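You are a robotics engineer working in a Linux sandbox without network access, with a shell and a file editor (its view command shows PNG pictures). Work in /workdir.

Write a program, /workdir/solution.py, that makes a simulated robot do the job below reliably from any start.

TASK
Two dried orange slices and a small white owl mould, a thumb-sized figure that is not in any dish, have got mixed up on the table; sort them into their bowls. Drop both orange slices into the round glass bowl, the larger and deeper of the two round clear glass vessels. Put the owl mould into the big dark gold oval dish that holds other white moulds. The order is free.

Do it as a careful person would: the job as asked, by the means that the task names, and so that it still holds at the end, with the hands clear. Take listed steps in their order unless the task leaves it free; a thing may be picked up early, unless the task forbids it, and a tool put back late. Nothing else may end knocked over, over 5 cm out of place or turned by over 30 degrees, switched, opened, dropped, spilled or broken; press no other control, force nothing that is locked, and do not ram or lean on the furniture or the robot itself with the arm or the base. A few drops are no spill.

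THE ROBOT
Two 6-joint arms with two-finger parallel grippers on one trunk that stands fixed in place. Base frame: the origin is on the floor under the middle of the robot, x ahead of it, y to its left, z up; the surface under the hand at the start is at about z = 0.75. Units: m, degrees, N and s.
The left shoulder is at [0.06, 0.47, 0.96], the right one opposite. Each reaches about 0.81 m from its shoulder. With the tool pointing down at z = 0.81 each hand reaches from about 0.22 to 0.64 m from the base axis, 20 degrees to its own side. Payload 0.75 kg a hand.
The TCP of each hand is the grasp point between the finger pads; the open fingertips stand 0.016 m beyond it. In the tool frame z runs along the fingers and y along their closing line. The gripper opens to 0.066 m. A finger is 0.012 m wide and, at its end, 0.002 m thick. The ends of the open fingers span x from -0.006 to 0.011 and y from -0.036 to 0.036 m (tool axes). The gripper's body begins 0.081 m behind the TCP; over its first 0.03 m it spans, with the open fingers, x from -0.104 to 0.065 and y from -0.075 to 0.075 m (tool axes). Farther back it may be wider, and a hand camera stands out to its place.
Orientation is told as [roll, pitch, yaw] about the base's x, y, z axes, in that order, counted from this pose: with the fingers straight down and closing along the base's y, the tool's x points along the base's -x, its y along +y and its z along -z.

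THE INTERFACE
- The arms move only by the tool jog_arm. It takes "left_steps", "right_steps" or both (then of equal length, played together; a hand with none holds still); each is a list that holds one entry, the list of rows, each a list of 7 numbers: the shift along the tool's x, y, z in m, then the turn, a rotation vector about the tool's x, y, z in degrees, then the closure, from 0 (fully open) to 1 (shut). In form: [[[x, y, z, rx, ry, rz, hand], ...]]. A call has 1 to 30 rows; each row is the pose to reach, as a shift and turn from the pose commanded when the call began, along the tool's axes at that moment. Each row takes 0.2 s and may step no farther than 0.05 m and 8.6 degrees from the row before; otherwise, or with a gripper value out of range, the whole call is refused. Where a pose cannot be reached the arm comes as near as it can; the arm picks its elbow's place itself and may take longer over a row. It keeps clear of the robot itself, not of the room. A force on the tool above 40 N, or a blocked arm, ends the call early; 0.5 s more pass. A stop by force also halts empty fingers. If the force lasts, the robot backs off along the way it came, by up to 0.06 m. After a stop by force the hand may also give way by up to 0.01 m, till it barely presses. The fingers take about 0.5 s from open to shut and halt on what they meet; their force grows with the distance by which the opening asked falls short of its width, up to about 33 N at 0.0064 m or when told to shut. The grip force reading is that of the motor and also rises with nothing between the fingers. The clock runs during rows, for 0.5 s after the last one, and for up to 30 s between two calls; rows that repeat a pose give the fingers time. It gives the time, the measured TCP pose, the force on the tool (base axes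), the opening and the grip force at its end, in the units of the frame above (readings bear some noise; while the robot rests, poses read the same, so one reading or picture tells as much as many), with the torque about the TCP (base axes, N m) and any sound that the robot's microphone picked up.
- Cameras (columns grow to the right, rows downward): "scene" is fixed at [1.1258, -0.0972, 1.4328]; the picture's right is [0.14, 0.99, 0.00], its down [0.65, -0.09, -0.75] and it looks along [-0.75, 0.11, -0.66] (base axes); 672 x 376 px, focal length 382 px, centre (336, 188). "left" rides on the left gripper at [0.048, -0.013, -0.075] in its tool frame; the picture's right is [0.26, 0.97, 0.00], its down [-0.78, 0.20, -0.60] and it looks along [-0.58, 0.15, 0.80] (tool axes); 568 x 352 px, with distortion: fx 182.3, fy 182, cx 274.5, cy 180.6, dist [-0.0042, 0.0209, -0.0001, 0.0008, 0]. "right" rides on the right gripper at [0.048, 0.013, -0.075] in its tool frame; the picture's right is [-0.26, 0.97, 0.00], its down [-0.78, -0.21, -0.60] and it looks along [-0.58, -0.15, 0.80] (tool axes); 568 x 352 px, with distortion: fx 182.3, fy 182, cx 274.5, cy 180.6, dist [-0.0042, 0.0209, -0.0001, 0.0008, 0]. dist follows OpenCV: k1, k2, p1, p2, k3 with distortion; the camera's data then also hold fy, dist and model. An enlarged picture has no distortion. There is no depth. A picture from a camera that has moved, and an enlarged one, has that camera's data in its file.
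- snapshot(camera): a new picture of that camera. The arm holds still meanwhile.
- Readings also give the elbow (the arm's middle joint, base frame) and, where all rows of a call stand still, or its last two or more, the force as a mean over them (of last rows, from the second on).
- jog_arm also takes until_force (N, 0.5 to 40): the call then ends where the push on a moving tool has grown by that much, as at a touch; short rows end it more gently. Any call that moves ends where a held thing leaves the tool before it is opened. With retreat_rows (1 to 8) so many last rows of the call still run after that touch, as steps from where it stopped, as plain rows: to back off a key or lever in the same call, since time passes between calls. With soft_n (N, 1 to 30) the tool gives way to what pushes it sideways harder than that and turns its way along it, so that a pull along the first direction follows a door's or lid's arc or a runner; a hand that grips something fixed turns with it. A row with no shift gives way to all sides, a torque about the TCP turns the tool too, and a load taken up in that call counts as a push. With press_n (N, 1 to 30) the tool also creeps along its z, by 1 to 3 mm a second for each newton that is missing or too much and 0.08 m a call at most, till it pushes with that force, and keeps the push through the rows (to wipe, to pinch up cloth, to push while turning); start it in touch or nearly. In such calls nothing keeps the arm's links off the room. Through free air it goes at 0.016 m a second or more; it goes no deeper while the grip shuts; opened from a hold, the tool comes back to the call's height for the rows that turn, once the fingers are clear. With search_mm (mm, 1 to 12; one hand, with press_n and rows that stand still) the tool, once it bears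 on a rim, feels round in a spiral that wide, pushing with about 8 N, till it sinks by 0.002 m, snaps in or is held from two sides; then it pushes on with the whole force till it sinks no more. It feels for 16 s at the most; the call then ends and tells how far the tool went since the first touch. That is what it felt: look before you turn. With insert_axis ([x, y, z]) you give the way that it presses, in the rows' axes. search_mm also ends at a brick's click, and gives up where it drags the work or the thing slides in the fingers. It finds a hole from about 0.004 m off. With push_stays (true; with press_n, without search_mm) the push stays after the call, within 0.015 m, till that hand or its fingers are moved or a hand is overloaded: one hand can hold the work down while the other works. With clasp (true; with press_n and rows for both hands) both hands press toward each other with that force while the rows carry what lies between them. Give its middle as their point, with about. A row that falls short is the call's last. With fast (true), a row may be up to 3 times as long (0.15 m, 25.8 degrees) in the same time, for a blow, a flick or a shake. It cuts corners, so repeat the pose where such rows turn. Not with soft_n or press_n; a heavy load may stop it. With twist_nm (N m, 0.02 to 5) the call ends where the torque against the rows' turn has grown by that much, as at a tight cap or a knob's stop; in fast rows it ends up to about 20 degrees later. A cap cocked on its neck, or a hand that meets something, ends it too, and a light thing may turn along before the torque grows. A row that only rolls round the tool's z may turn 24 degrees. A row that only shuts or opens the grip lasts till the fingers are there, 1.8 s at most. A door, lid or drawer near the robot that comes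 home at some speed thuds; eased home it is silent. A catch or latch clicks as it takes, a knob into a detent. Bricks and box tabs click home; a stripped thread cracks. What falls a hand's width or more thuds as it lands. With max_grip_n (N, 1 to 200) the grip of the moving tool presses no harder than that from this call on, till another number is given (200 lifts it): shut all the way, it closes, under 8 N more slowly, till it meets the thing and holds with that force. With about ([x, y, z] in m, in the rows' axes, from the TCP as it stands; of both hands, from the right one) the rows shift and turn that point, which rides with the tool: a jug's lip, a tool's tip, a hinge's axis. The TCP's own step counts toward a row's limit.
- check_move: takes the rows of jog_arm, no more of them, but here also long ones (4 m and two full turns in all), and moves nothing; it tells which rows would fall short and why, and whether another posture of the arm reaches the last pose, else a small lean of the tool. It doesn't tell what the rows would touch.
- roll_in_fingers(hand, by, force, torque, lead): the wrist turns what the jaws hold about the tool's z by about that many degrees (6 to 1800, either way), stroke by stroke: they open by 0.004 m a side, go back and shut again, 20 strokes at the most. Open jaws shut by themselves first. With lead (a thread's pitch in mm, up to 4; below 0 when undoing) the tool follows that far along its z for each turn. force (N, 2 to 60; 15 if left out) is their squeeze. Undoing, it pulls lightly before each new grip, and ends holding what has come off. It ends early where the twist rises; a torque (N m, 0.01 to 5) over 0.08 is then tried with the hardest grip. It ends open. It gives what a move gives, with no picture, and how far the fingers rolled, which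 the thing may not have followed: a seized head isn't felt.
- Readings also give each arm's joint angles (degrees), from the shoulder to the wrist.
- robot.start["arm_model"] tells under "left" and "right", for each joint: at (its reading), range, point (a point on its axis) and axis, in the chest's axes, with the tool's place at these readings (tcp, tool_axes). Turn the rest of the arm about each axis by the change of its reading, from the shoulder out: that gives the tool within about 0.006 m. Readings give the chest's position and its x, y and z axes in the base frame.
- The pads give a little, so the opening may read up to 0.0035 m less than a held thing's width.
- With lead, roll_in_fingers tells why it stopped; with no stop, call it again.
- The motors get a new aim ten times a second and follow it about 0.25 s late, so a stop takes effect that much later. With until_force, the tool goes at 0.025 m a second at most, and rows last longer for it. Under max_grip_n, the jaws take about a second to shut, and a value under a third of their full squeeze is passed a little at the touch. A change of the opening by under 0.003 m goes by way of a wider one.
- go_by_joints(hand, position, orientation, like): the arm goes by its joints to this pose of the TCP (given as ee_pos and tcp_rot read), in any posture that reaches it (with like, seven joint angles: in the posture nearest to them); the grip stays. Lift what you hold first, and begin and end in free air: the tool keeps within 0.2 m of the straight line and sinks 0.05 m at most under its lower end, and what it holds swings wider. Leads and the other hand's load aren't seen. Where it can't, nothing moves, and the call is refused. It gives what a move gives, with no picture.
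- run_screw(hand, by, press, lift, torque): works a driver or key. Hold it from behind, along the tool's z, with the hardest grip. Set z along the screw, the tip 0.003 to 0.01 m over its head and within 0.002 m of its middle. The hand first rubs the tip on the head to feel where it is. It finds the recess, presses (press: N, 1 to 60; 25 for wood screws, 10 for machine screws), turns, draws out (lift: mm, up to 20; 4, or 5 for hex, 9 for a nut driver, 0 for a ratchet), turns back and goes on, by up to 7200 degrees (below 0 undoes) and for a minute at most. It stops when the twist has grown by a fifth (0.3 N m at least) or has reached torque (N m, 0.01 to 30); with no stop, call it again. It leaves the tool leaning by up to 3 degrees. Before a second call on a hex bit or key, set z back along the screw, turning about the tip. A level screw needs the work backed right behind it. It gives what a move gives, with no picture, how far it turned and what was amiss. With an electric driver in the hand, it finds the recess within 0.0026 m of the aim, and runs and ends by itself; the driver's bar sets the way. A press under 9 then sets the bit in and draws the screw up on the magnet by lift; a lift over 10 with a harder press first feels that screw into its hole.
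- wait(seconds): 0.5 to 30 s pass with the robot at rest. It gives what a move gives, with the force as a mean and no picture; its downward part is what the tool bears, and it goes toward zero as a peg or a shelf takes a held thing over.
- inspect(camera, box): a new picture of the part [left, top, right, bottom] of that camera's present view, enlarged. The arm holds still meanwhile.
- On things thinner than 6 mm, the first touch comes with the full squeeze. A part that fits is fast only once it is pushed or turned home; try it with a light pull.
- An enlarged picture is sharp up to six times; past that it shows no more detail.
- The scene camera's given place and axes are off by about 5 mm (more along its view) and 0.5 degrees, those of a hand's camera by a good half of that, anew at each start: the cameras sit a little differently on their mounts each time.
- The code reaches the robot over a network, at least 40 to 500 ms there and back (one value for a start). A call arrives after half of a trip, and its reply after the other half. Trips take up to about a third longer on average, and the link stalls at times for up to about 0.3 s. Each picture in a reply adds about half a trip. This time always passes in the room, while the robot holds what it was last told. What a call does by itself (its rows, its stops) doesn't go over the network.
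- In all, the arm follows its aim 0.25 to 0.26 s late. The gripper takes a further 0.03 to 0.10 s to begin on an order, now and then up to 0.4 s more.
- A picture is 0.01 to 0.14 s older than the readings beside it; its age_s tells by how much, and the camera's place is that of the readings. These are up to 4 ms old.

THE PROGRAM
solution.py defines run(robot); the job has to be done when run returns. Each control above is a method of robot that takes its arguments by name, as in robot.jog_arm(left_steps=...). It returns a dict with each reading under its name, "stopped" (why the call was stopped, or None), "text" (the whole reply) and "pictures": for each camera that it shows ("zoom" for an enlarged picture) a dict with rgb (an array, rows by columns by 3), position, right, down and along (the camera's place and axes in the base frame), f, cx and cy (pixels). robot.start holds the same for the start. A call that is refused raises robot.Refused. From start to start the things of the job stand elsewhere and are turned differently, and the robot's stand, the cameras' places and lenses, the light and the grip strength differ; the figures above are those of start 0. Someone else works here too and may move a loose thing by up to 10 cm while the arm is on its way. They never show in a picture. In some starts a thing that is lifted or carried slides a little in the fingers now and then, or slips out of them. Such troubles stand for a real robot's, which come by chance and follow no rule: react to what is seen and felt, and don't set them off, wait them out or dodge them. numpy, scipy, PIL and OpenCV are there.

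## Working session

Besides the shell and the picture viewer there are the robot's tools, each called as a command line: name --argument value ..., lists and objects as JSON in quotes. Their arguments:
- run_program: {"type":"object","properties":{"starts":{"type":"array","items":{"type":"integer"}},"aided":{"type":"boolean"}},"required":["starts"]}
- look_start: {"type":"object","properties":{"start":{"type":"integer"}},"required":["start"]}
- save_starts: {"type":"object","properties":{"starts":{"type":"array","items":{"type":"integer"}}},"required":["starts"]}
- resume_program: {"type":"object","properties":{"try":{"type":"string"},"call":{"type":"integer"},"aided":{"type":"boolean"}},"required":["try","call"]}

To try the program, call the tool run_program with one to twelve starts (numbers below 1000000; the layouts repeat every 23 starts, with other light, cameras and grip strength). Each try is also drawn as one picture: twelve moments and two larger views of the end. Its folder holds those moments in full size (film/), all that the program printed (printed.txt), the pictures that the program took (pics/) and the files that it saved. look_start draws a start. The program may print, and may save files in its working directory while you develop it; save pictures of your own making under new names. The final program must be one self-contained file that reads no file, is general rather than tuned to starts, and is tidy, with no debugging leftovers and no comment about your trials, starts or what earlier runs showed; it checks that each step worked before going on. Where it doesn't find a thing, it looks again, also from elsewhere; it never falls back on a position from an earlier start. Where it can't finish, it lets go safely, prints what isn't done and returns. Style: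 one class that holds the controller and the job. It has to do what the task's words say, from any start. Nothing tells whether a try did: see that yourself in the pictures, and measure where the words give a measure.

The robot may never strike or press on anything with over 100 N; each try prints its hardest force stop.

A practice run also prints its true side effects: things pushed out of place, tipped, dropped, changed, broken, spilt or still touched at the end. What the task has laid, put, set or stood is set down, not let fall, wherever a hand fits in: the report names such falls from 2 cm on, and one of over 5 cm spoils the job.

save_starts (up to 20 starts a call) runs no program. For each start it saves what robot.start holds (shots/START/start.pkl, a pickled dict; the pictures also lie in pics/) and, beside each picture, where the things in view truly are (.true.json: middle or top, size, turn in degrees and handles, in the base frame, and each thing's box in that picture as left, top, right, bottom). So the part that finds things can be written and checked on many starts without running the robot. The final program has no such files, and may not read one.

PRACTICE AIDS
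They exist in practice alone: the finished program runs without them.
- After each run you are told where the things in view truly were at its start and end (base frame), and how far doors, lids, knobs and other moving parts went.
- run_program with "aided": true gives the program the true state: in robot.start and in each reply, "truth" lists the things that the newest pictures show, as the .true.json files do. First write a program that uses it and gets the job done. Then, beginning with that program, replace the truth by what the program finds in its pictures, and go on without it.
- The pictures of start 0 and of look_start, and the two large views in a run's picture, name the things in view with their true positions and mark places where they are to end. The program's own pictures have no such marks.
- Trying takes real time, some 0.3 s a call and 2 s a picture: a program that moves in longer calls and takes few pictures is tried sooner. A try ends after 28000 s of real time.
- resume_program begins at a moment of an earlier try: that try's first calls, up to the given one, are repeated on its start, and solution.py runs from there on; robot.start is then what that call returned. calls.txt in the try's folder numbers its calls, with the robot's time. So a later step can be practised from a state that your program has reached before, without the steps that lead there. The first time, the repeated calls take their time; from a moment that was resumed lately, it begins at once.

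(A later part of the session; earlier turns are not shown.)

run_program --starts '[100,101,102,103,104,105,106,107,108,109,110,111]'

```text
start 100: the program ran to its end; ended at 313 s after 188 calls; force stops 0; side effects: none; picture: runs/029_start100/film.png
truly, at the start (base frame, m): owl mould middle [0.517, 0.24, 0.778], turned -58.0 degrees; oval dish middle [0.717, 0.184, 0.77], turned -100.0 degrees; dried orange slice middle [0.457, 0.184, 0.753], turned 27.0 degrees; round glass bowl middle [0.408, -0.156, 0.787], turned 78.0 degrees; dried orange slice middle [0.359, -0.049, 0.753], turned 170.0 degrees; paper cup middle [0.542, 0.139, 0.796], turned 108.0 degrees; fragrance bottle cap middle [0.567, 0.204, 0.806], turned -98.0 degrees; pipette middle [0.494, -0.038, 0.758], turned 33.0 degrees; fragrance bottle middle [0.567, 0.204, 0.78], turned -98.0 degrees; square glass middle [0.51, 0.05, 0.78], turned -93.0 degrees; place mat middle [0.477, -0.001, 0.751], turned -90.0 degrees; wooden wick holder middle [0.498, -0.015, 0.752], turned 38.0 degrees; paper towel middle [0.421, 0.394, 0.751], its own corners [[0.312, 0.283, 0.754], [0.528, 0.281, 0.753], [0.53, 0.505, 0.757], [0.314, 0.508, 0.754]], 100% lying open; paper towel middle [0.431, 0.405, 0.75], its own corners [[0.371, 0.262, 0.75], [0.577, 0.352, 0.75], [0.491, 0.549, 0.752], [0.285, 0.459, 0.748]], 100% lying open; long candle wick middle [0.582, 0.034, 0.757], turned -85.0 degrees; tealight glass middle [0.553, -0.29, 0.764], turned -90.0 degrees
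truly, at the end (base frame, m): owl mould middle [0.699, 0.214, 0.779], turned -16.0 degrees; oval dish middle [0.717, 0.184, 0.77], turned -100.0 degrees; dried orange slice middle [0.4, -0.161, 0.757], turned 28.0 degrees; round glass bowl middle [0.403, -0.158, 0.787], turned 79.0 degrees; dried orange slice middle [0.408, -0.157, 0.761], turned 121.0 degrees; paper towel middle [0.421, 0.394, 0.751], its own corners [[0.312, 0.283, 0.754], [0.528, 0.281, 0.753], [0.53, 0.505, 0.757], [0.314, 0.508, 0.754]], 100% lying open

start 101: the program ran to its end; ended at 382 s after 198 calls; force stops 0; side effects: none; picture: runs/029_start101/film.png
truly, at the start (base frame, m): owl mould middle [0.405, 0.134, 0.779], turned 97.0 degrees; oval dish middle [0.667, 0.134, 0.77], turned -100.0 degrees; dried orange slice middle [0.403, 0.07, 0.753], turned 11.0 degrees; round glass bowl middle [0.523, -0.234, 0.787], turned -163.0 degrees; dried orange slice middle [0.342, -0.21, 0.753], turned 58.0 degrees; paper cup middle [0.492, 0.089, 0.796], turned 108.0 degrees; pipette middle [0.444, -0.088, 0.758], turned 33.0 degrees; fragrance bottle cap middle [0.517, 0.154, 0.806], turned -98.0 degrees; square glass middle [0.46, 0.0, 0.78], turned -93.0 degrees; wooden wick holder middle [0.448, -0.065, 0.752], turned 38.0 degrees; place mat middle [0.427, -0.051, 0.751], turned -90.0 degrees; fragrance bottle middle [0.517, 0.154, 0.78], turned -98.0 degrees; taper candle middle [0.663, -0.103, 0.962], turned -90.0 degrees; tealight glass middle [0.503, -0.34, 0.764], turned -90.0 degrees; long candle wick middle [0.532, -0.016, 0.757], turned -85.0 degrees; paper towel middle [0.371, 0.344, 0.751], its own corners [[0.262, 0.233, 0.754], [0.478, 0.231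, 0.753], [0.48, 0.455, 0.757], [0.264, 0.458, 0.754]], 100% lying open
truly, at the end (base frame, m): owl mould middle [0.636, 0.184, 0.779], turned 128.0 degrees; oval dish middle [0.667, 0.134, 0.77], turned -100.0 degrees; dried orange slice middle [0.525, -0.229, 0.761], turned 15.0 degrees; round glass bowl middle [0.523, -0.234, 0.787], turned -163.0 degrees; dried orange slice middle [0.528, -0.233, 0.757], turned 71.0 degrees; paper towel middle [0.371, 0.344, 0.751], its own corners [[0.262, 0.233, 0.754], [0.478, 0.231, 0.753], [0.48, 0.455, 0.757], [0.264, 0.458, 0.754]], 100% lying open; paper towel middle [0.381, 0.355, 0.75], its own corners [[0.321, 0.212, 0.75], [0.527, 0.302, 0.75], [0.441, 0.499, 0.752], [0.235, 0.409, 0.748]], 100% lying open; pipette middle [0.444, -0.088, 0.758], turned 33.0 degrees

start 102: the program ran to its end; ended at 368 s after 187 calls; force stops 0; side effects: none; picture: runs/029_start102/film.png
truly, at the start (base frame, m): owl mould middle [0.337, 0.134, 0.779], turned -120.0 degrees; oval dish middle [0.667, 0.134, 0.77], turned -100.0 degrees; dried orange slice middle [0.332, 0.029, 0.753], turned 62.0 degrees; round glass bowl middle [0.388, -0.332, 0.786], turned -80.0 degrees; dried orange slice middle [0.337, -0.149, 0.753], turned 3.0 degrees; paper cup middle [0.492, 0.089, 0.796], turned 108.0 degrees; fragrance bottle cap middle [0.517, 0.154, 0.806], turned -98.0 degrees; square glass middle [0.46, 0.0, 0.78], turned -93.0 degrees; fragrance bottle middle [0.517, 0.154, 0.78], turned -98.0 degrees; place mat middle [0.427, -0.051, 0.751], turned -90.0 degrees; pipette middle [0.444, -0.088, 0.758], turned 33.0 degrees; wooden wick holder middle [0.448, -0.065, 0.752], turned 38.0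 degrees; long candle wick middle [0.532, -0.016, 0.757], turned -85.0 degrees; paper towel middle [0.371, 0.344, 0.751], its own corners [[0.262, 0.233, 0.754], [0.478, 0.231, 0.753], [0.48, 0.455, 0.757], [0.264, 0.458, 0.754]], 100% lying open; paper towel middle [0.381, 0.355, 0.75], its own corners [[0.321, 0.212, 0.75], [0.527, 0.302, 0.75], [0.441, 0.499, 0.752], [0.235, 0.409, 0.748]], 100% lying open; taper candle middle [0.663, -0.103, 0.962], turned -90.0 degrees
truly, at the end (base frame, m): owl mould middle [0.668, 0.196, 0.779], turned -140.0 degrees; oval dish middle [0.667, 0.134, 0.77], turned -100.0 degrees; dried orange slice middle [0.385, -0.333, 0.756], turned 23.0 degrees; round glass bowl middle [0.388, -0.332, 0.786], turned -80.0 degrees; dried orange slice middle [0.386, -0.332, 0.76], turned -23.0 degrees; paper towel middle [0.371, 0.344, 0.751], its own corners [[0.262, 0.233, 0.754], [0.478, 0.231, 0.753], [0.48, 0.455, 0.757], [0.264, 0.458, 0.754]], 100% lying open; paper towel middle [0.381, 0.355, 0.75], its own corners [[0.321, 0.212, 0.75], [0.527, 0.302, 0.75], [0.441, 0.499, 0.752], [0.235, 0.409, 0.748]], 100% lying open; pipette middle [0.445, -0.088, 0.758], turned 33.0 degrees

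start 103: the program ran to its end; ended at 241 s after 149 calls; force stops 0; side effects: none; picture: runs/029_start103/film.png
truly, at the start (base frame, m): owl mould middle [0.409, 0.164, 0.779], turned -179.0 degrees; oval dish middle [0.617, 0.134, 0.77], turned -100.0 degrees; dried orange slice middle [0.264, 0.022, 0.753], turned -66.0 degrees; round glass bowl middle [0.324, -0.204, 0.787], turned -104.0 degrees; dried orange slice middle [0.268, -0.095, 0.753], turned -25.0 degrees; paper cup middle [0.442, 0.089, 0.796], turned 108.0 degrees; fragrance bottle cap middle [0.467, 0.154, 0.806], turned -98.0 degrees; fragrance bottle middle [0.467, 0.154, 0.78], turned -98.0 degrees; square glass middle [0.41, 0.001, 0.78], turned -93.0 degrees; pipette middle [0.394, -0.088, 0.758], turned 33.0 degrees; taper candle middle [0.613, -0.103, 0.962], turned -90.0 degrees; paper towel middle [0.321, 0.344, 0.751], its own corners [[0.212, 0.233, 0.754], [0.428, 0.231, 0.753], [0.43, 0.456, 0.757], [0.214, 0.458, 0.754]], 100% lying open; wooden wick holder middle [0.398, -0.065, 0.752], turned 38.0 degrees; place mat middle [0.377, -0.051, 0.751], turned -90.0 degrees; long candle wick middle [0.482, -0.016, 0.757], turned -85.0 degrees; paper towel middle [0.331, 0.355, 0.75], its own corners [[0.271, 0.212, 0.75], [0.477, 0.302, 0.75], [0.391, 0.499, 0.752], [0.185, 0.409, 0.748]], 100% lying open
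truly, at the end (base frame, m): owl mould middle [0.595, 0.175, 0.779], turned -166.0 degrees; oval dish middle [0.617, 0.134, 0.77], turned -100.0 degrees; dried orange slice middle [0.325, -0.198, 0.757], turned -21.0 degrees; round glass bowl middle [0.325, -0.198, 0.787], turned -104.0 degrees; dried orange slice middle [0.323, -0.199, 0.761], turned -32.0 degrees; paper towel middle [0.321, 0.344, 0.751], its own corners [[0.212, 0.233, 0.754], [0.428, 0.231, 0.753], [0.43, 0.456, 0.757], [0.214, 0.458, 0.754]], 100% lying open; paper towel middle [0.331, 0.355, 0.75], its own corners [[0.271, 0.212, 0.75], [0.477, 0.302, 0.75], [0.391, 0.499, 0.752], [0.185, 0.409, 0.748]], 100% lying open; pipette middle [0.395, -0.082, 0.758], turned 33.0 degrees; fragrance bottle cap middle [0.47, 0.159, 0.806], turned -98.0 degrees; paper cup middle [0.444, 0.094, 0.796], turned 108.0 degrees; place mat middle [0.379, -0.044, 0.751], turned -91.0 degrees; tealight glass middle [0.453, -0.34, 0.764], turned -90.0 degrees; fragrance bottle middle [0.47, 0.159, 0.78], turned -98.0 degrees; wooden wick holder middle [0.4, -0.059, 0.752], turned 38.0 degrees

start 104: the program ran to its end; ended at 275 s after 168 calls; force stops 0; side effects: none; picture: runs/029_start104/film.png
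truly, at the start (base frame, m): owl mould middle [0.372, 0.032, 0.779], turned 94.0 degrees; oval dish middle [0.667, 0.134, 0.77], turned -100.0 degrees; dried orange slice middle [0.31, -0.062, 0.753], turned -171.0 degrees; round glass bowl middle [0.406, -0.317, 0.786], turned -176.0 degrees; dried orange slice middle [0.308, 0.015, 0.753], turned -180.0 degrees; paper cup middle [0.492, 0.089, 0.796], turned 108.0 degrees; fragrance bottle cap middle [0.517, 0.154, 0.806], turned -98.0 degrees; square glass middle [0.46, 0.0, 0.78], turned -93.0 degrees; fragrance bottle middle [0.517, 0.154, 0.78], turned -98.0 degrees; place mat middle [0.427, -0.051, 0.751], turned -90.0 degrees; paper towel middle [0.371, 0.344, 0.751], its own corners [[0.262, 0.233, 0.754], [0.478, 0.231, 0.753], [0.48, 0.455, 0.757], [0.264, 0.458, 0.754]], 100% lying open; wooden wick holder middle [0.448, -0.065, 0.752], turned 38.0 degrees; paper towel middle [0.381, 0.355, 0.75], its own corners [[0.321, 0.212, 0.75], [0.527, 0.302, 0.75], [0.441, 0.499, 0.752], [0.235, 0.409, 0.748]], 100% lying open; long candle wick middle [0.532, -0.016, 0.757], turned -85.0 degrees; pipette middle [0.444, -0.088, 0.758], turned 33.0 degrees; taper candle middle [0.663, -0.103, 0.962], turned -90.0 degrees
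truly, at the end (base frame, m): owl mould middle [0.645, 0.191, 0.779], turned 86.0 degrees; oval dish middle [0.667, 0.134, 0.77], turned -100.0 degrees; dried orange slice middle [0.406, -0.317, 0.756], turned 155.0 degrees; round glass bowl middle [0.406, -0.317, 0.786], turned -176.0 degrees; dried orange slice middle [0.405, -0.318, 0.76], turned 88.0 degrees; paper towel middle [0.371, 0.344, 0.751], its own corners [[0.262, 0.233, 0.754], [0.478, 0.231, 0.753], [0.48, 0.455, 0.757], [0.264, 0.458, 0.754]], 100% lying open; paper towel middle [0.381, 0.355, 0.75], its own corners [[0.321, 0.212, 0.75], [0.527, 0.302, 0.75], [0.441, 0.499, 0.752], [0.235, 0.409, 0.748]], 100% lying open; pipette middle [0.442, -0.088, 0.758], turned 33.0 degrees

start 105: the program ran to its end; ended at 246 s after 150 calls; force stops 0; side effects: none; picture: runs/029_start105/film.png
truly, at the start (base frame, m): owl mould middle [0.313, 0.146, 0.779], turned 70.0 degrees; oval dish middle [0.617, 0.134, 0.77], turned -100.0 degrees; dried orange slice middle [0.279, -0.002, 0.753], turned 100.0 degrees; round glass bowl middle [0.399, -0.229, 0.787], turned -123.0 degrees; dried orange slice middle [0.257, -0.117, 0.753], turned 28.0 degrees; paper cup middle [0.442, 0.089, 0.796], turned 108.0 degrees; fragrance bottle cap middle [0.467, 0.154, 0.806], turned -98.0 degrees; pipette middle [0.394, -0.088, 0.758], turned 33.0 degrees; place mat middle [0.377, -0.051, 0.751], turned -90.0 degrees; square glass middle [0.41, 0.0, 0.78], turned -93.0 degrees; wooden wick holder middle [0.398, -0.065, 0.752], turned 38.0 degrees; fragrance bottle middle [0.467, 0.154, 0.78], turned -98.0 degrees; taper candle middle [0.613, -0.103, 0.962], turned -90.0 degrees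; paper towel middle [0.321, 0.344, 0.751], its own corners [[0.212, 0.233, 0.754], [0.428, 0.231, 0.753], [0.43, 0.456, 0.757], [0.214, 0.458, 0.754]], 100% lying open; long candle wick middle [0.482, -0.016, 0.757], turned -85.0 degrees; paper towel middle [0.331, 0.355, 0.75], its own corners [[0.271, 0.212, 0.75], [0.477, 0.302, 0.75], [0.391, 0.499, 0.752], [0.185, 0.409, 0.748]], 100% lying open
truly, at the end (base frame, m): owl mould middle [0.611, 0.172, 0.779], turned 80.0 degrees; oval dish middle [0.617, 0.134, 0.77], turned -100.0 degrees; dried orange slice middle [0.397, -0.227, 0.757], turned 48.0 degrees; round glass bowl middle [0.398, -0.228, 0.787], turned -123.0 degrees; dried orange slice middle [0.398, -0.228, 0.761], turned 18.0 degrees; paper towel middle [0.321, 0.344, 0.751], its own corners [[0.212, 0.233, 0.754], [0.428, 0.231, 0.753], [0.43, 0.456, 0.757], [0.214, 0.458, 0.754]], 100% lying open; paper towel middle [0.331, 0.355, 0.75], its own corners [[0.271, 0.212, 0.75], [0.477, 0.302, 0.75], [0.391, 0.499, 0.752], [0.185, 0.409, 0.748]], 100% lying open; pipette middle [0.393, -0.087, 0.758], turned 33.0 degrees; fragrance bottle cap middle [0.466, 0.155, 0.806], turned -98.0 degrees; paper cup middle [0.441, 0.09, 0.796], turned 108.0 degrees; place mat middle [0.376, -0.05, 0.751], turned -90.0 degrees; tealight glass middle [0.453, -0.34, 0.764], turned -90.0 degrees; wooden wick holder middle [0.398, -0.064, 0.752], turned 38.0 degrees; fragrance bottle middle [0.466, 0.155, 0.78], turned -98.0 degrees

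start 106: the program ran to its end; ended at 238 s after 142 calls; force stops 0; side effects: none; picture: runs/029_start106/film.png
truly, at the start (base frame, m): owl mould middle [0.313, 0.076, 0.779], turned -145.0 degrees; oval dish middle [0.617, 0.134, 0.77], turned -100.0 degrees; dried orange slice middle [0.263, -0.055, 0.753], turned 106.0 degrees; round glass bowl middle [0.423, -0.208, 0.787], turned 102.0 degrees; dried orange slice middle [0.279, -0.149, 0.753], turned 152.0 degrees; paper cup middle [0.442, 0.089, 0.796], turned 108.0 degrees; fragrance bottle cap middle [0.467, 0.154, 0.806], turned -98.0 degrees; square glass middle [0.41, 0.0, 0.78], turned -93.0 degrees; fragrance bottle middle [0.467, 0.154, 0.78], turned -98.0 degrees; place mat middle [0.377, -0.051, 0.751], turned -90.0 degrees; long candle wick middle [0.482, -0.016, 0.757], turned -85.0 degrees; wooden wick holder middle [0.398, -0.065, 0.752], turned 38.0 degrees; pipette middle [0.394, -0.088, 0.758], turned 33.0 degrees; taper candle middle [0.613, -0.103, 0.962], turned -90.0 degrees; leaf mould middle [0.608, 0.065, 0.755], turned -50.0 degrees; paper towel middle [0.321, 0.344, 0.751], its own corners [[0.212, 0.233, 0.754], [0.428, 0.231, 0.753], [0.43, 0.455, 0.757], [0.214, 0.458, 0.754]], 100% lying open
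truly, at the end (base frame, m): owl mould middle [0.588, 0.176, 0.779], turned -114.0 degrees; oval dish middle [0.617, 0.134, 0.77], turned -100.0 degrees; dried orange slice middle [0.43, -0.2, 0.757], turned -40.0 degrees; round glass bowl middle [0.43, -0.2, 0.787], turned 102.0 degrees; dried orange slice middle [0.435, -0.202, 0.761], turned 102.0 degrees; paper towel middle [0.321, 0.344, 0.751], its own corners [[0.212, 0.233, 0.754], [0.428, 0.231, 0.753], [0.43, 0.455, 0.757], [0.214, 0.458, 0.754]], 100% lying open; paper towel middle [0.331, 0.355, 0.75], its own corners [[0.271, 0.212, 0.75], [0.477, 0.302, 0.75], [0.391, 0.499, 0.752], [0.185, 0.409, 0.748]], 100% lying open; pipette middle [0.401, -0.08, 0.758], turned 33.0 degrees; fragrance bottle cap middle [0.474, 0.162, 0.806], turned -98.0 degrees; paper cup middle [0.448, 0.097, 0.796], turned 108.0 degrees

start 107: the program ran to its end; ended at 257 s after 149 calls; force stops 0; side effects: none; picture: runs/029_start107/film.png
truly, at the start (base frame, m): owl mould middle [0.296, 0.051, 0.779], turned 172.0 degrees; oval dish middle [0.667, 0.134, 0.77], turned -100.0 degrees; dried orange slice middle [0.313, -0.02, 0.753], turned 122.0 degrees; round glass bowl middle [0.51, -0.234, 0.787], turned -93.0 degrees; dried orange slice middle [0.344, -0.203, 0.753], turned -122.0 degrees; pipette middle [0.444, -0.088, 0.758], turned 33.0 degrees; taper candle middle [0.663, -0.103, 0.962], turned -90.0 degrees; wooden wick holder middle [0.448, -0.065, 0.752], turned 38.0 degrees; tealight glass middle [0.503, -0.34, 0.764], turned -90.0 degrees; place mat middle [0.427, -0.051, 0.751], turned -90.0 degrees; square glass middle [0.46, 0.0, 0.78], turned -93.0 degrees; paper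 cup middle [0.492, 0.089, 0.796], turned 108.0 degrees; long candle wick middle [0.532, -0.016, 0.757], turned -85.0 degrees; candlestick middle [0.663, -0.103, 0.818], turned -60.0 degrees; fragrance bottle cap middle [0.517, 0.154, 0.806], turned -98.0 degrees; fragrance bottle middle [0.517, 0.154, 0.78], turned -98.0 degrees
truly, at the end (base frame, m): owl mould middle [0.649, 0.192, 0.779], turned -138.0 degrees; oval dish middle [0.667, 0.134, 0.77], turned -100.0 degrees; dried orange slice middle [0.507, -0.237, 0.757], turned 90.0 degrees; round glass bowl middle [0.51, -0.234, 0.787], turned -93.0 degrees; dried orange slice middle [0.501, -0.238, 0.761], turned -137.0 degrees; paper towel middle [0.371, 0.344, 0.751], its own corners [[0.262, 0.233, 0.754], [0.478, 0.231, 0.753], [0.48, 0.455, 0.757], [0.264, 0.458, 0.754]], 100% lying open; paper towel middle [0.381, 0.355, 0.75], its own corners [[0.321, 0.212, 0.75], [0.527, 0.302, 0.75], [0.441, 0.499, 0.752], [0.235, 0.409, 0.748]], 100% lying open

start 108: the program ran to its end; ended at 393 s after 223 calls; force stops 0; side effects: none; picture: runs/029_start108/film.png
truly, at the start (base frame, m): owl mould middle [0.348, 0.136, 0.779], turned 100.0 degrees; oval dish middle [0.667, 0.134, 0.77], turned -100.0 degrees; dried orange slice middle [0.355, 0.068, 0.753], turned 8.0 degrees; round glass bowl middle [0.447, -0.228, 0.787], turned -9.0 degrees; dried orange slice middle [0.33, -0.034, 0.753], turned -16.0 degrees; pipette middle [0.444, -0.088, 0.758], turned 33.0 degrees; paper cup middle [0.492, 0.089, 0.796], turned 108.0 degrees; fragrance bottle cap middle [0.517, 0.154, 0.806], turned -98.0 degrees; place mat middle [0.427, -0.051, 0.751], turned -90.0 degrees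; wooden wick holder middle [0.448, -0.065, 0.752], turned 38.0 degrees; square glass middle [0.46, 0.0, 0.78], turned -93.0 degrees; fragrance bottle middle [0.517, 0.154, 0.78], turned -98.0 degrees; taper candle middle [0.663, -0.103, 0.962], turned -90.0 degrees; paper towel middle [0.371, 0.344, 0.751], its own corners [[0.262, 0.233, 0.754], [0.478, 0.231, 0.753], [0.48, 0.456, 0.757], [0.264, 0.458, 0.754]], 100% lying open; long candle wick middle [0.532, -0.016, 0.757], turned -85.0 degrees; paper towel middle [0.381, 0.355, 0.75], its own corners [[0.321, 0.212, 0.75], [0.527, 0.302, 0.75], [0.441, 0.499, 0.752], [0.235, 0.409, 0.748]], 100% lying open
truly, at the end (base frame, m): owl mould middle [0.653, 0.202, 0.779], turned 110.0 degrees; oval dish middle [0.667, 0.134, 0.77], turned -100.0 degrees; dried orange slice middle [0.443, -0.224, 0.757], turned -22.0 degrees; round glass bowl middle [0.446, -0.225, 0.787], turned -9.0 degrees; dried orange slice middle [0.446, -0.226, 0.761], turned -21.0 degrees; paper towel middle [0.371, 0.344, 0.751], its own corners [[0.262, 0.233, 0.754], [0.478, 0.231, 0.753], [0.48, 0.456, 0.757], [0.264, 0.458, 0.754]], 100% lying open; paper towel middle [0.381, 0.355, 0.75], its own corners [[0.321, 0.212, 0.75], [0.527, 0.302, 0.75], [0.441, 0.499, 0.752], [0.235, 0.409, 0.748]], 100% lying open; pipette middle [0.443, -0.085, 0.758], turned 33.0 degrees

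start 109: the program ran to its end; ended at 261 s after 145 calls; force stops 0; side effects: none; picture: runs/029_start109/film.png
truly, at the start (base frame, m): owl mould middle [0.293, 0.059, 0.779], turned -158.0 degrees; oval dish middle [0.667, 0.134, 0.77], turned -100.0 degrees; dried orange slice middle [0.296, -0.033, 0.753], turned -13.0 degrees; round glass bowl middle [0.447, -0.225, 0.787], turned 124.0 degrees; dried orange slice middle [0.332, -0.131, 0.753], turned -160.0 degrees; pipette middle [0.444, -0.088, 0.758], turned 33.0 degrees; paper cup middle [0.492, 0.089, 0.796], turned 108.0 degrees; fragrance bottle cap middle [0.517, 0.154, 0.806], turned -98.0 degrees; wooden wick holder middle [0.448, -0.065, 0.752], turned 38.0 degrees; place mat middle [0.427, -0.051, 0.751], turned -90.0 degrees; square glass middle [0.46, 0.0, 0.78], turned -93.0 degrees; fragrance bottle middle [0.517, 0.154, 0.78], turned -98.0 degrees; taper candle middle [0.663, -0.103, 0.962], turned -90.0 degrees; tealight glass middle [0.503, -0.34, 0.764], turned -90.0 degrees; paper towel middle [0.371, 0.344, 0.751], its own corners [[0.262, 0.233, 0.754], [0.478, 0.231, 0.753], [0.48, 0.455, 0.757], [0.264, 0.458, 0.754]], 100% lying open; paper towel middle [0.381, 0.355, 0.75], its own corners [[0.321, 0.212, 0.75], [0.527, 0.302, 0.75], [0.441, 0.499, 0.752], [0.235, 0.409, 0.748]], 100% lying open
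truly, at the end (base frame, m): owl mould middle [0.66, 0.184, 0.779], turned -118.0 degrees; oval dish middle [0.667, 0.134, 0.77], turned -100.0 degrees; dried orange slice middle [0.438, -0.222, 0.757], turned -14.0 degrees; round glass bowl middle [0.443, -0.22, 0.787], turned 123.0 degrees; dried orange slice middle [0.437, -0.219, 0.761], turned -180.0 degrees; paper towel middle [0.371, 0.344, 0.751], its own corners [[0.262, 0.233, 0.754], [0.478, 0.231, 0.753], [0.48, 0.455, 0.757], [0.264, 0.458, 0.754]], 100% lying open; paper towel middle [0.381, 0.355, 0.75], its own corners [[0.321, 0.212, 0.75], [0.527, 0.302, 0.75], [0.441, 0.499, 0.752], [0.235, 0.409, 0.748]], 100% lying open; pipette middle [0.441, -0.083, 0.758], turned 33.0 degrees

start 110: the program ran to its end; ended at 254 s after 165 calls; force stops 0; side effects: none; picture: runs/029_start110/film.png
truly, at the start (base frame, m): owl mould middle [0.359, 0.151, 0.779], turned -101.0 degrees; oval dish middle [0.667, 0.134, 0.77], turned -100.0 degrees; dried orange slice middle [0.353, 0.098, 0.753], turned -177.0 degrees; round glass bowl middle [0.516, -0.22, 0.787], turned 80.0 degrees; dried orange slice middle [0.298, -0.002, 0.753], turned 133.0 degrees; pipette middle [0.444, -0.088, 0.758], turned 33.0 degrees; place mat middle [0.427, -0.051, 0.751], turned -90.0 degrees; wooden wick holder middle [0.448, -0.065, 0.752], turned 38.0 degrees; square glass middle [0.46, 0.0, 0.78], turned -93.0 degrees; taper candle middle [0.663, -0.103, 0.962], turned -90.0 degrees; paper cup middle [0.492, 0.089, 0.796], turned 108.0 degrees; fragrance bottle cap middle [0.517, 0.154, 0.806], turned -98.0 degrees; long candle wick middle [0.532, -0.016, 0.757], turned -85.0 degrees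; tealight glass middle [0.503, -0.34, 0.764], turned -90.0 degrees; fragrance bottle middle [0.517, 0.154, 0.78], turned -98.0 degrees; paper towel middle [0.371, 0.344, 0.751], its own corners [[0.262, 0.233, 0.754], [0.478, 0.231, 0.753], [0.48, 0.455, 0.757], [0.264, 0.458, 0.754]], 100% lying open
truly, at the end (base frame, m): owl mould middle [0.652, 0.188, 0.779], turned -49.0 degrees; oval dish middle [0.667, 0.134, 0.77], turned -100.0 degrees; dried orange slice middle [0.509, -0.217, 0.757], turned 141.0 degrees; round glass bowl middle [0.514, -0.217, 0.787], turned 79.0 degrees; dried orange slice middle [0.52, -0.214, 0.761], turned 101.0 degrees; paper towel middle [0.371, 0.344, 0.751], its own corners [[0.262, 0.233, 0.754], [0.478, 0.231, 0.753], [0.48, 0.455, 0.757], [0.264, 0.458, 0.754]], 100% lying open; paper towel middle [0.381, 0.355, 0.75], its own corners [[0.321, 0.212, 0.75], [0.527, 0.302, 0.75], [0.441, 0.499, 0.752], [0.235, 0.409, 0.748]], 100% lying open; pipette middle [0.442, -0.085, 0.758], turned 33.0 degrees

start 111: the program ran to its end; ended at 249 s after 163 calls; force stops 0; side effects: none; picture: runs/029_start111/film.png
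truly, at the start (base frame, m): owl mould middle [0.317, 0.121, 0.779], turned 123.0 degrees; oval dish middle [0.617, 0.134, 0.77], turned -100.0 degrees; dried orange slice middle [0.278, -0.035, 0.753], turned -87.0 degrees; round glass bowl middle [0.311, -0.212, 0.787], turned 153.0 degrees; dried orange slice middle [0.247, -0.097, 0.753], turned 7.0 degrees; paper cup middle [0.442, 0.089, 0.796], turned 108.0 degrees; fragrance bottle cap middle [0.467, 0.154, 0.806], turned -98.0 degrees; taper candle middle [0.613, -0.103, 0.962], turned -90.0 degrees; pipette middle [0.394, -0.088, 0.758], turned 33.0 degrees; square glass middle [0.409, 0.0, 0.78], turned -93.0 degrees; fragrance bottle middle [0.467, 0.154, 0.78], turned -98.0 degrees; wooden wick holder middle [0.398, -0.065, 0.752], turned 38.0 degrees; place mat middle [0.377, -0.051, 0.751], turned -90.0 degrees; tealight glass middle [0.453, -0.34, 0.764], turned -90.0 degrees; long candle wick middle [0.482, -0.016, 0.757], turned -85.0 degrees; candlestick middle [0.613, -0.103, 0.818], turned -60.0 degrees
truly, at the end (base frame, m): owl mould middle [0.589, 0.163, 0.779], turned 155.0 degrees; oval dish middle [0.617, 0.134, 0.77], turned -100.0 degrees; dried orange slice middle [0.311, -0.213, 0.757], turned -127.0 degrees; round glass bowl middle [0.311, -0.212, 0.787], turned 153.0 degrees; paper towel middle [0.321, 0.344, 0.751], its own corners [[0.212, 0.233, 0.754], [0.428, 0.231, 0.753], [0.43, 0.455, 0.757], [0.214, 0.458, 0.754]], 100% lying open; paper towel middle [0.331, 0.355, 0.75], its own corners [[0.271, 0.212, 0.75], [0.477, 0.302, 0.75], [0.391, 0.499, 0.752], [0.185, 0.409, 0.748]], 100% lying open; pipette middle [0.394, -0.088, 0.758], turned 33.0 degrees; fragrance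 bottle cap middle [0.467, 0.154, 0.806], turned -98.0 degrees; paper cup middle [0.442, 0.089, 0.796], turned 108.0 degrees; place mat middle [0.377, -0.05, 0.751], turned -90.0 degrees; tealight glass middle [0.453, -0.34, 0.764], turned -90.0 degrees; fragrance bottle middle [0.467, 0.154, 0.78], turned -98.0 degrees; wooden wick holder middle [0.399, -0.065, 0.752], turned 38.0 degrees
```

```bash
cd /workdir; for r in runs/029_*; do echo "== $r: $(cat $r/printed.txt | tr '\n' '|')"; done; ls runs/029_start111 runs/029_start111/film; ls runs/029_start111/pics | tail -30; tail -30 runs/029_start111/calls.txt | cut -c1-150
```

```text
== runs/029_start100: 
== runs/029_start101: 
== runs/029_start102: 
== runs/029_start103: 
== runs/029_start104: 
== runs/029_start105: 
== runs/029_start106: 
== runs/029_start107: 
== runs/029_start108: 
== runs/029_start109: 
== runs/029_start110: 
== runs/029_start111: 
runs/029_start111:
calls.txt
film
film.png
pics
printed.txt
solution.py

runs/029_start111/film:
00_0s.png
01_19s.png
02_32s.png
03_79s.png
04_90s.png
05_111s.png
06_124s.png
07_150s.png
08_168s.png
09_199s.png
10_224s.png
11_249s.png
148_zoom.json
148_zoom.png
150_zoom.json
150_zoom.png
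152_zoom.json
152_zoom.png
170_zoom.json
170_zoom.png
172_zoom.json
172_zoom.png
178_zoom.json
178_zoom.png
181_zoom.json
181_zoom.png
182_zoom.json
182_zoom.png
183_zoom.json
183_zoom.png
184_zoom.json
184_zoom.png
185_zoom.json
185_zoom.png
186_zoom.json
186_zoom.png
187_zoom.json
187_zoom.png
189_zoom.json
189_zoom.png
190_zoom.json
190_zoom.png
134 211.2 s jog_arm
135 212.5 s jog_arm
136 213.8 s jog_arm
137 215.0 s jog_arm
138 216.2 s jog_arm
139 217.5 s jog_arm
140 218.8 s jog_arm
141 220.0 s jog_arm
142 223.7 s jog_arm
143 226.2 s jog_arm
144 231.0 s jog_arm
145 231.2 s inspect
146 233.6 s jog_arm
147 233.8 s inspect
148 235.8 s jog_arm
149 237.3 s jog_arm
150 239.4 s jog_arm
151 241.9 s jog_arm
152 242.0 s inspect
153 245.9 s jog_arm
154 246.8 s go_by_joints
155 247.0 s inspect
156 247.2 s inspect
157 247.6 s inspect
158 247.8 s inspect
159 248.0 s inspect
160 248.2 s inspect
161 248.5 s inspect
162 248.7 s inspect
163 249.0 s inspect
```

View /workdir/runs/029_start111/film.png

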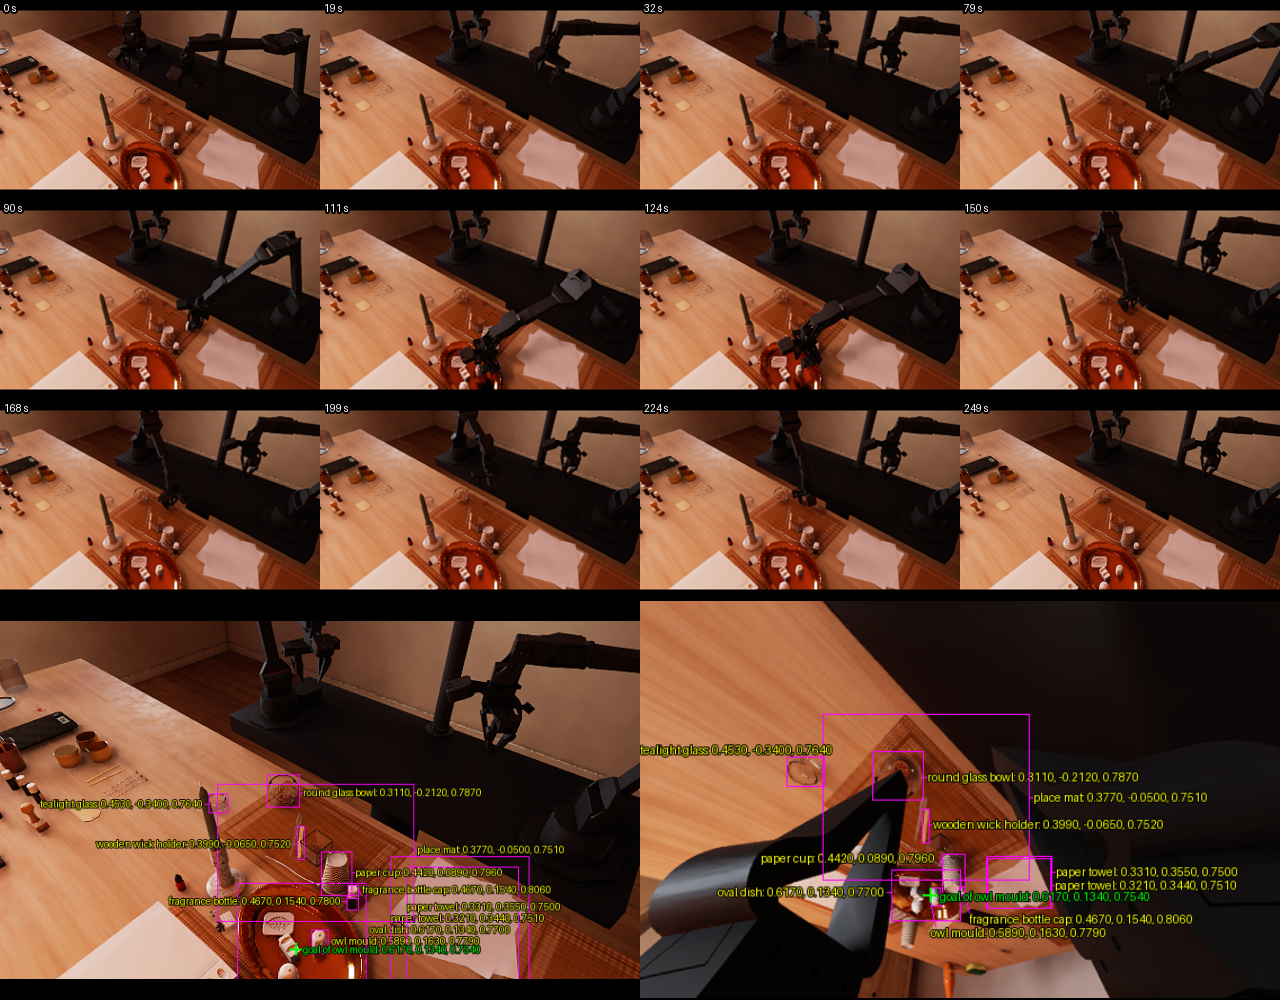

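```bash
cd /workdir; python3 - <<'E'
import cv2,numpy as np,glob,os
fs=sorted(glob.glob('runs/029_start111/pics/*_zoom.png'))
print([os.path.basename(f)[:3] for f in fs])
import json
hand=[f for f in fs if json.load(open(f[:-4]+'.json'))['position'][0]<1.0]
print([os.path.basename(f)[:3] for f in hand])
sel=[hand[-7],hand[-3],hand[-2],hand[-1]]
ims=[cv2.resize(cv2.imread(f),(700,434)) for f in sel]
ims=[np.clip((i/255.)**0.6*255,0,255).astype(np.uint8) for i in ims]
for i,f in zip(ims,sel): cv2.putText(i,os.path.basename(f),(5,20),0,0.7,(255,255,255),2)
cv2.imwrite('dev/a.png',np.vstack([np.hstack(ims[:2]),np.hstack(ims[2:])]))
E
```

```text
['003', '004', '005', '006', '007', '008', '009', '010', '012', '015', '016', '018', '021', '026', '027', '030', '032', '036', '037', '038', '039', '040', '041', '042', '043', '044', '048', '050', '053', '061', '062', '063', '064', '089', '091', '092', '093', '094', '095', '096', '097', '098', '101', '103', '105', '125', '127', '133', '137', '138', '139', '140', '141', '142', '143', '144', '145', '148', '150', '152', '170', '172', '178', '181', '182', '183', '184', '185', '186', '187', '189', '190']
['003', '004', '005', '006', '007', '008', '009', '010', '012', '015', '016', '018', '021', '026', '027', '030', '032', '036', '037', '038', '039', '040', '041', '042', '043', '044', '048', '050', '053', '061', '062', '063', '064', '089', '091', '092', '093', '094', '095', '096', '097', '098', '101', '103', '105', '125', '127', '133', '137', '138', '139', '140', '141', '142', '143', '144', '145', '148', '150', '152', '170', '172', '178', '181', '182', '183', '184', '185', '186', '187', '189', '190']
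```

View /workdir/dev/a.png

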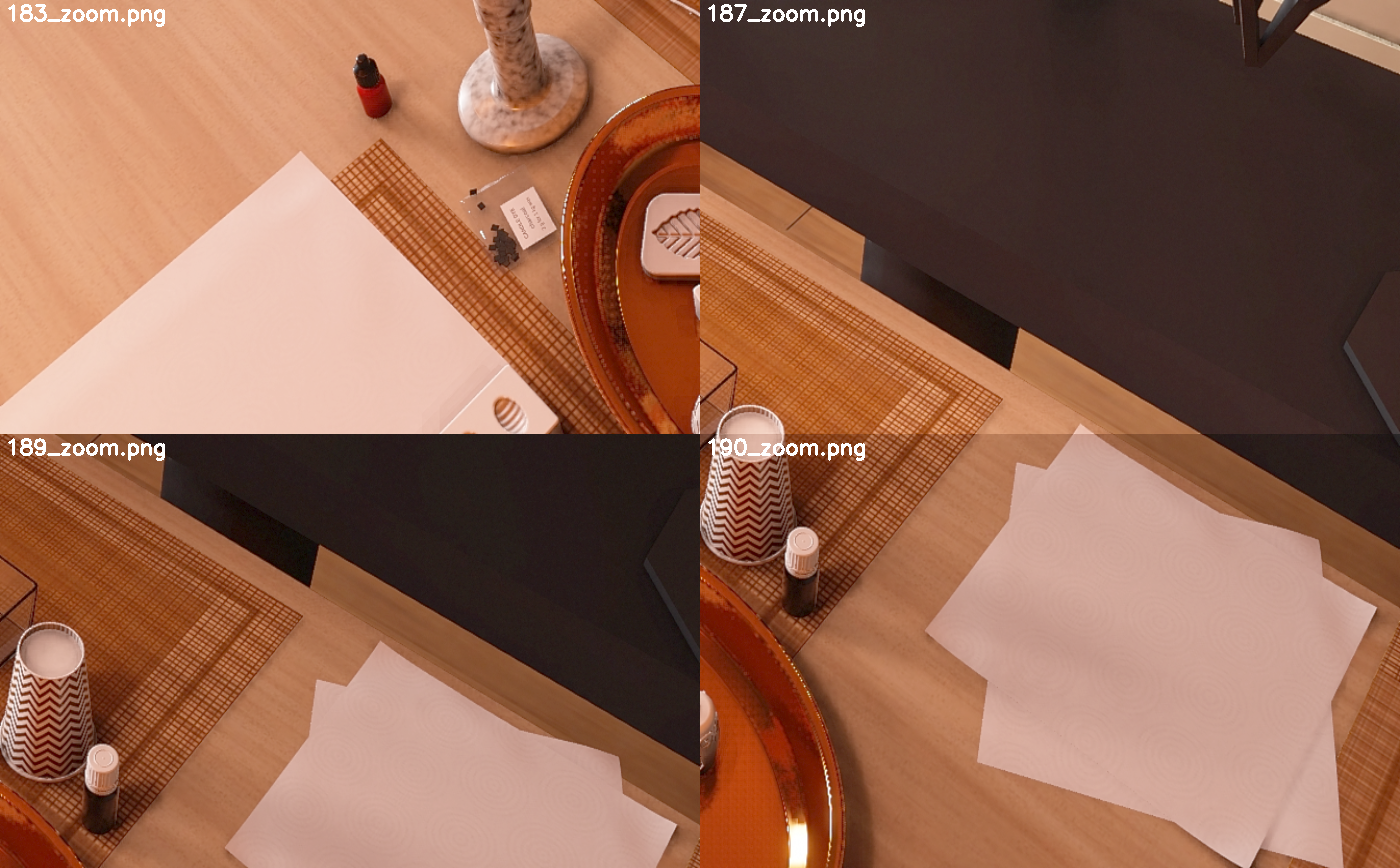

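```bash
cd /workdir; python3 - <<'E'
import cv2,numpy as np,glob,os
sel=[f'runs/029_start111/pics/{n}_zoom.png' for n in ('133','152','172','178')]
ims=[cv2.resize(cv2.imread(f),(700,434)) for f in sel]
ims=[np.clip((i/255.)**0.6*255,0,255).astype(np.uint8) for i in ims]
for i,f in zip(ims,sel): cv2.putText(i,os.path.basename(f),(5,20),0,0.7,(255,255,255),2)
cv2.imwrite('dev/a.png',np.vstack([np.hstack(ims[:2]),np.hstack(ims[2:])]))
E
```

```text
(no output)
```

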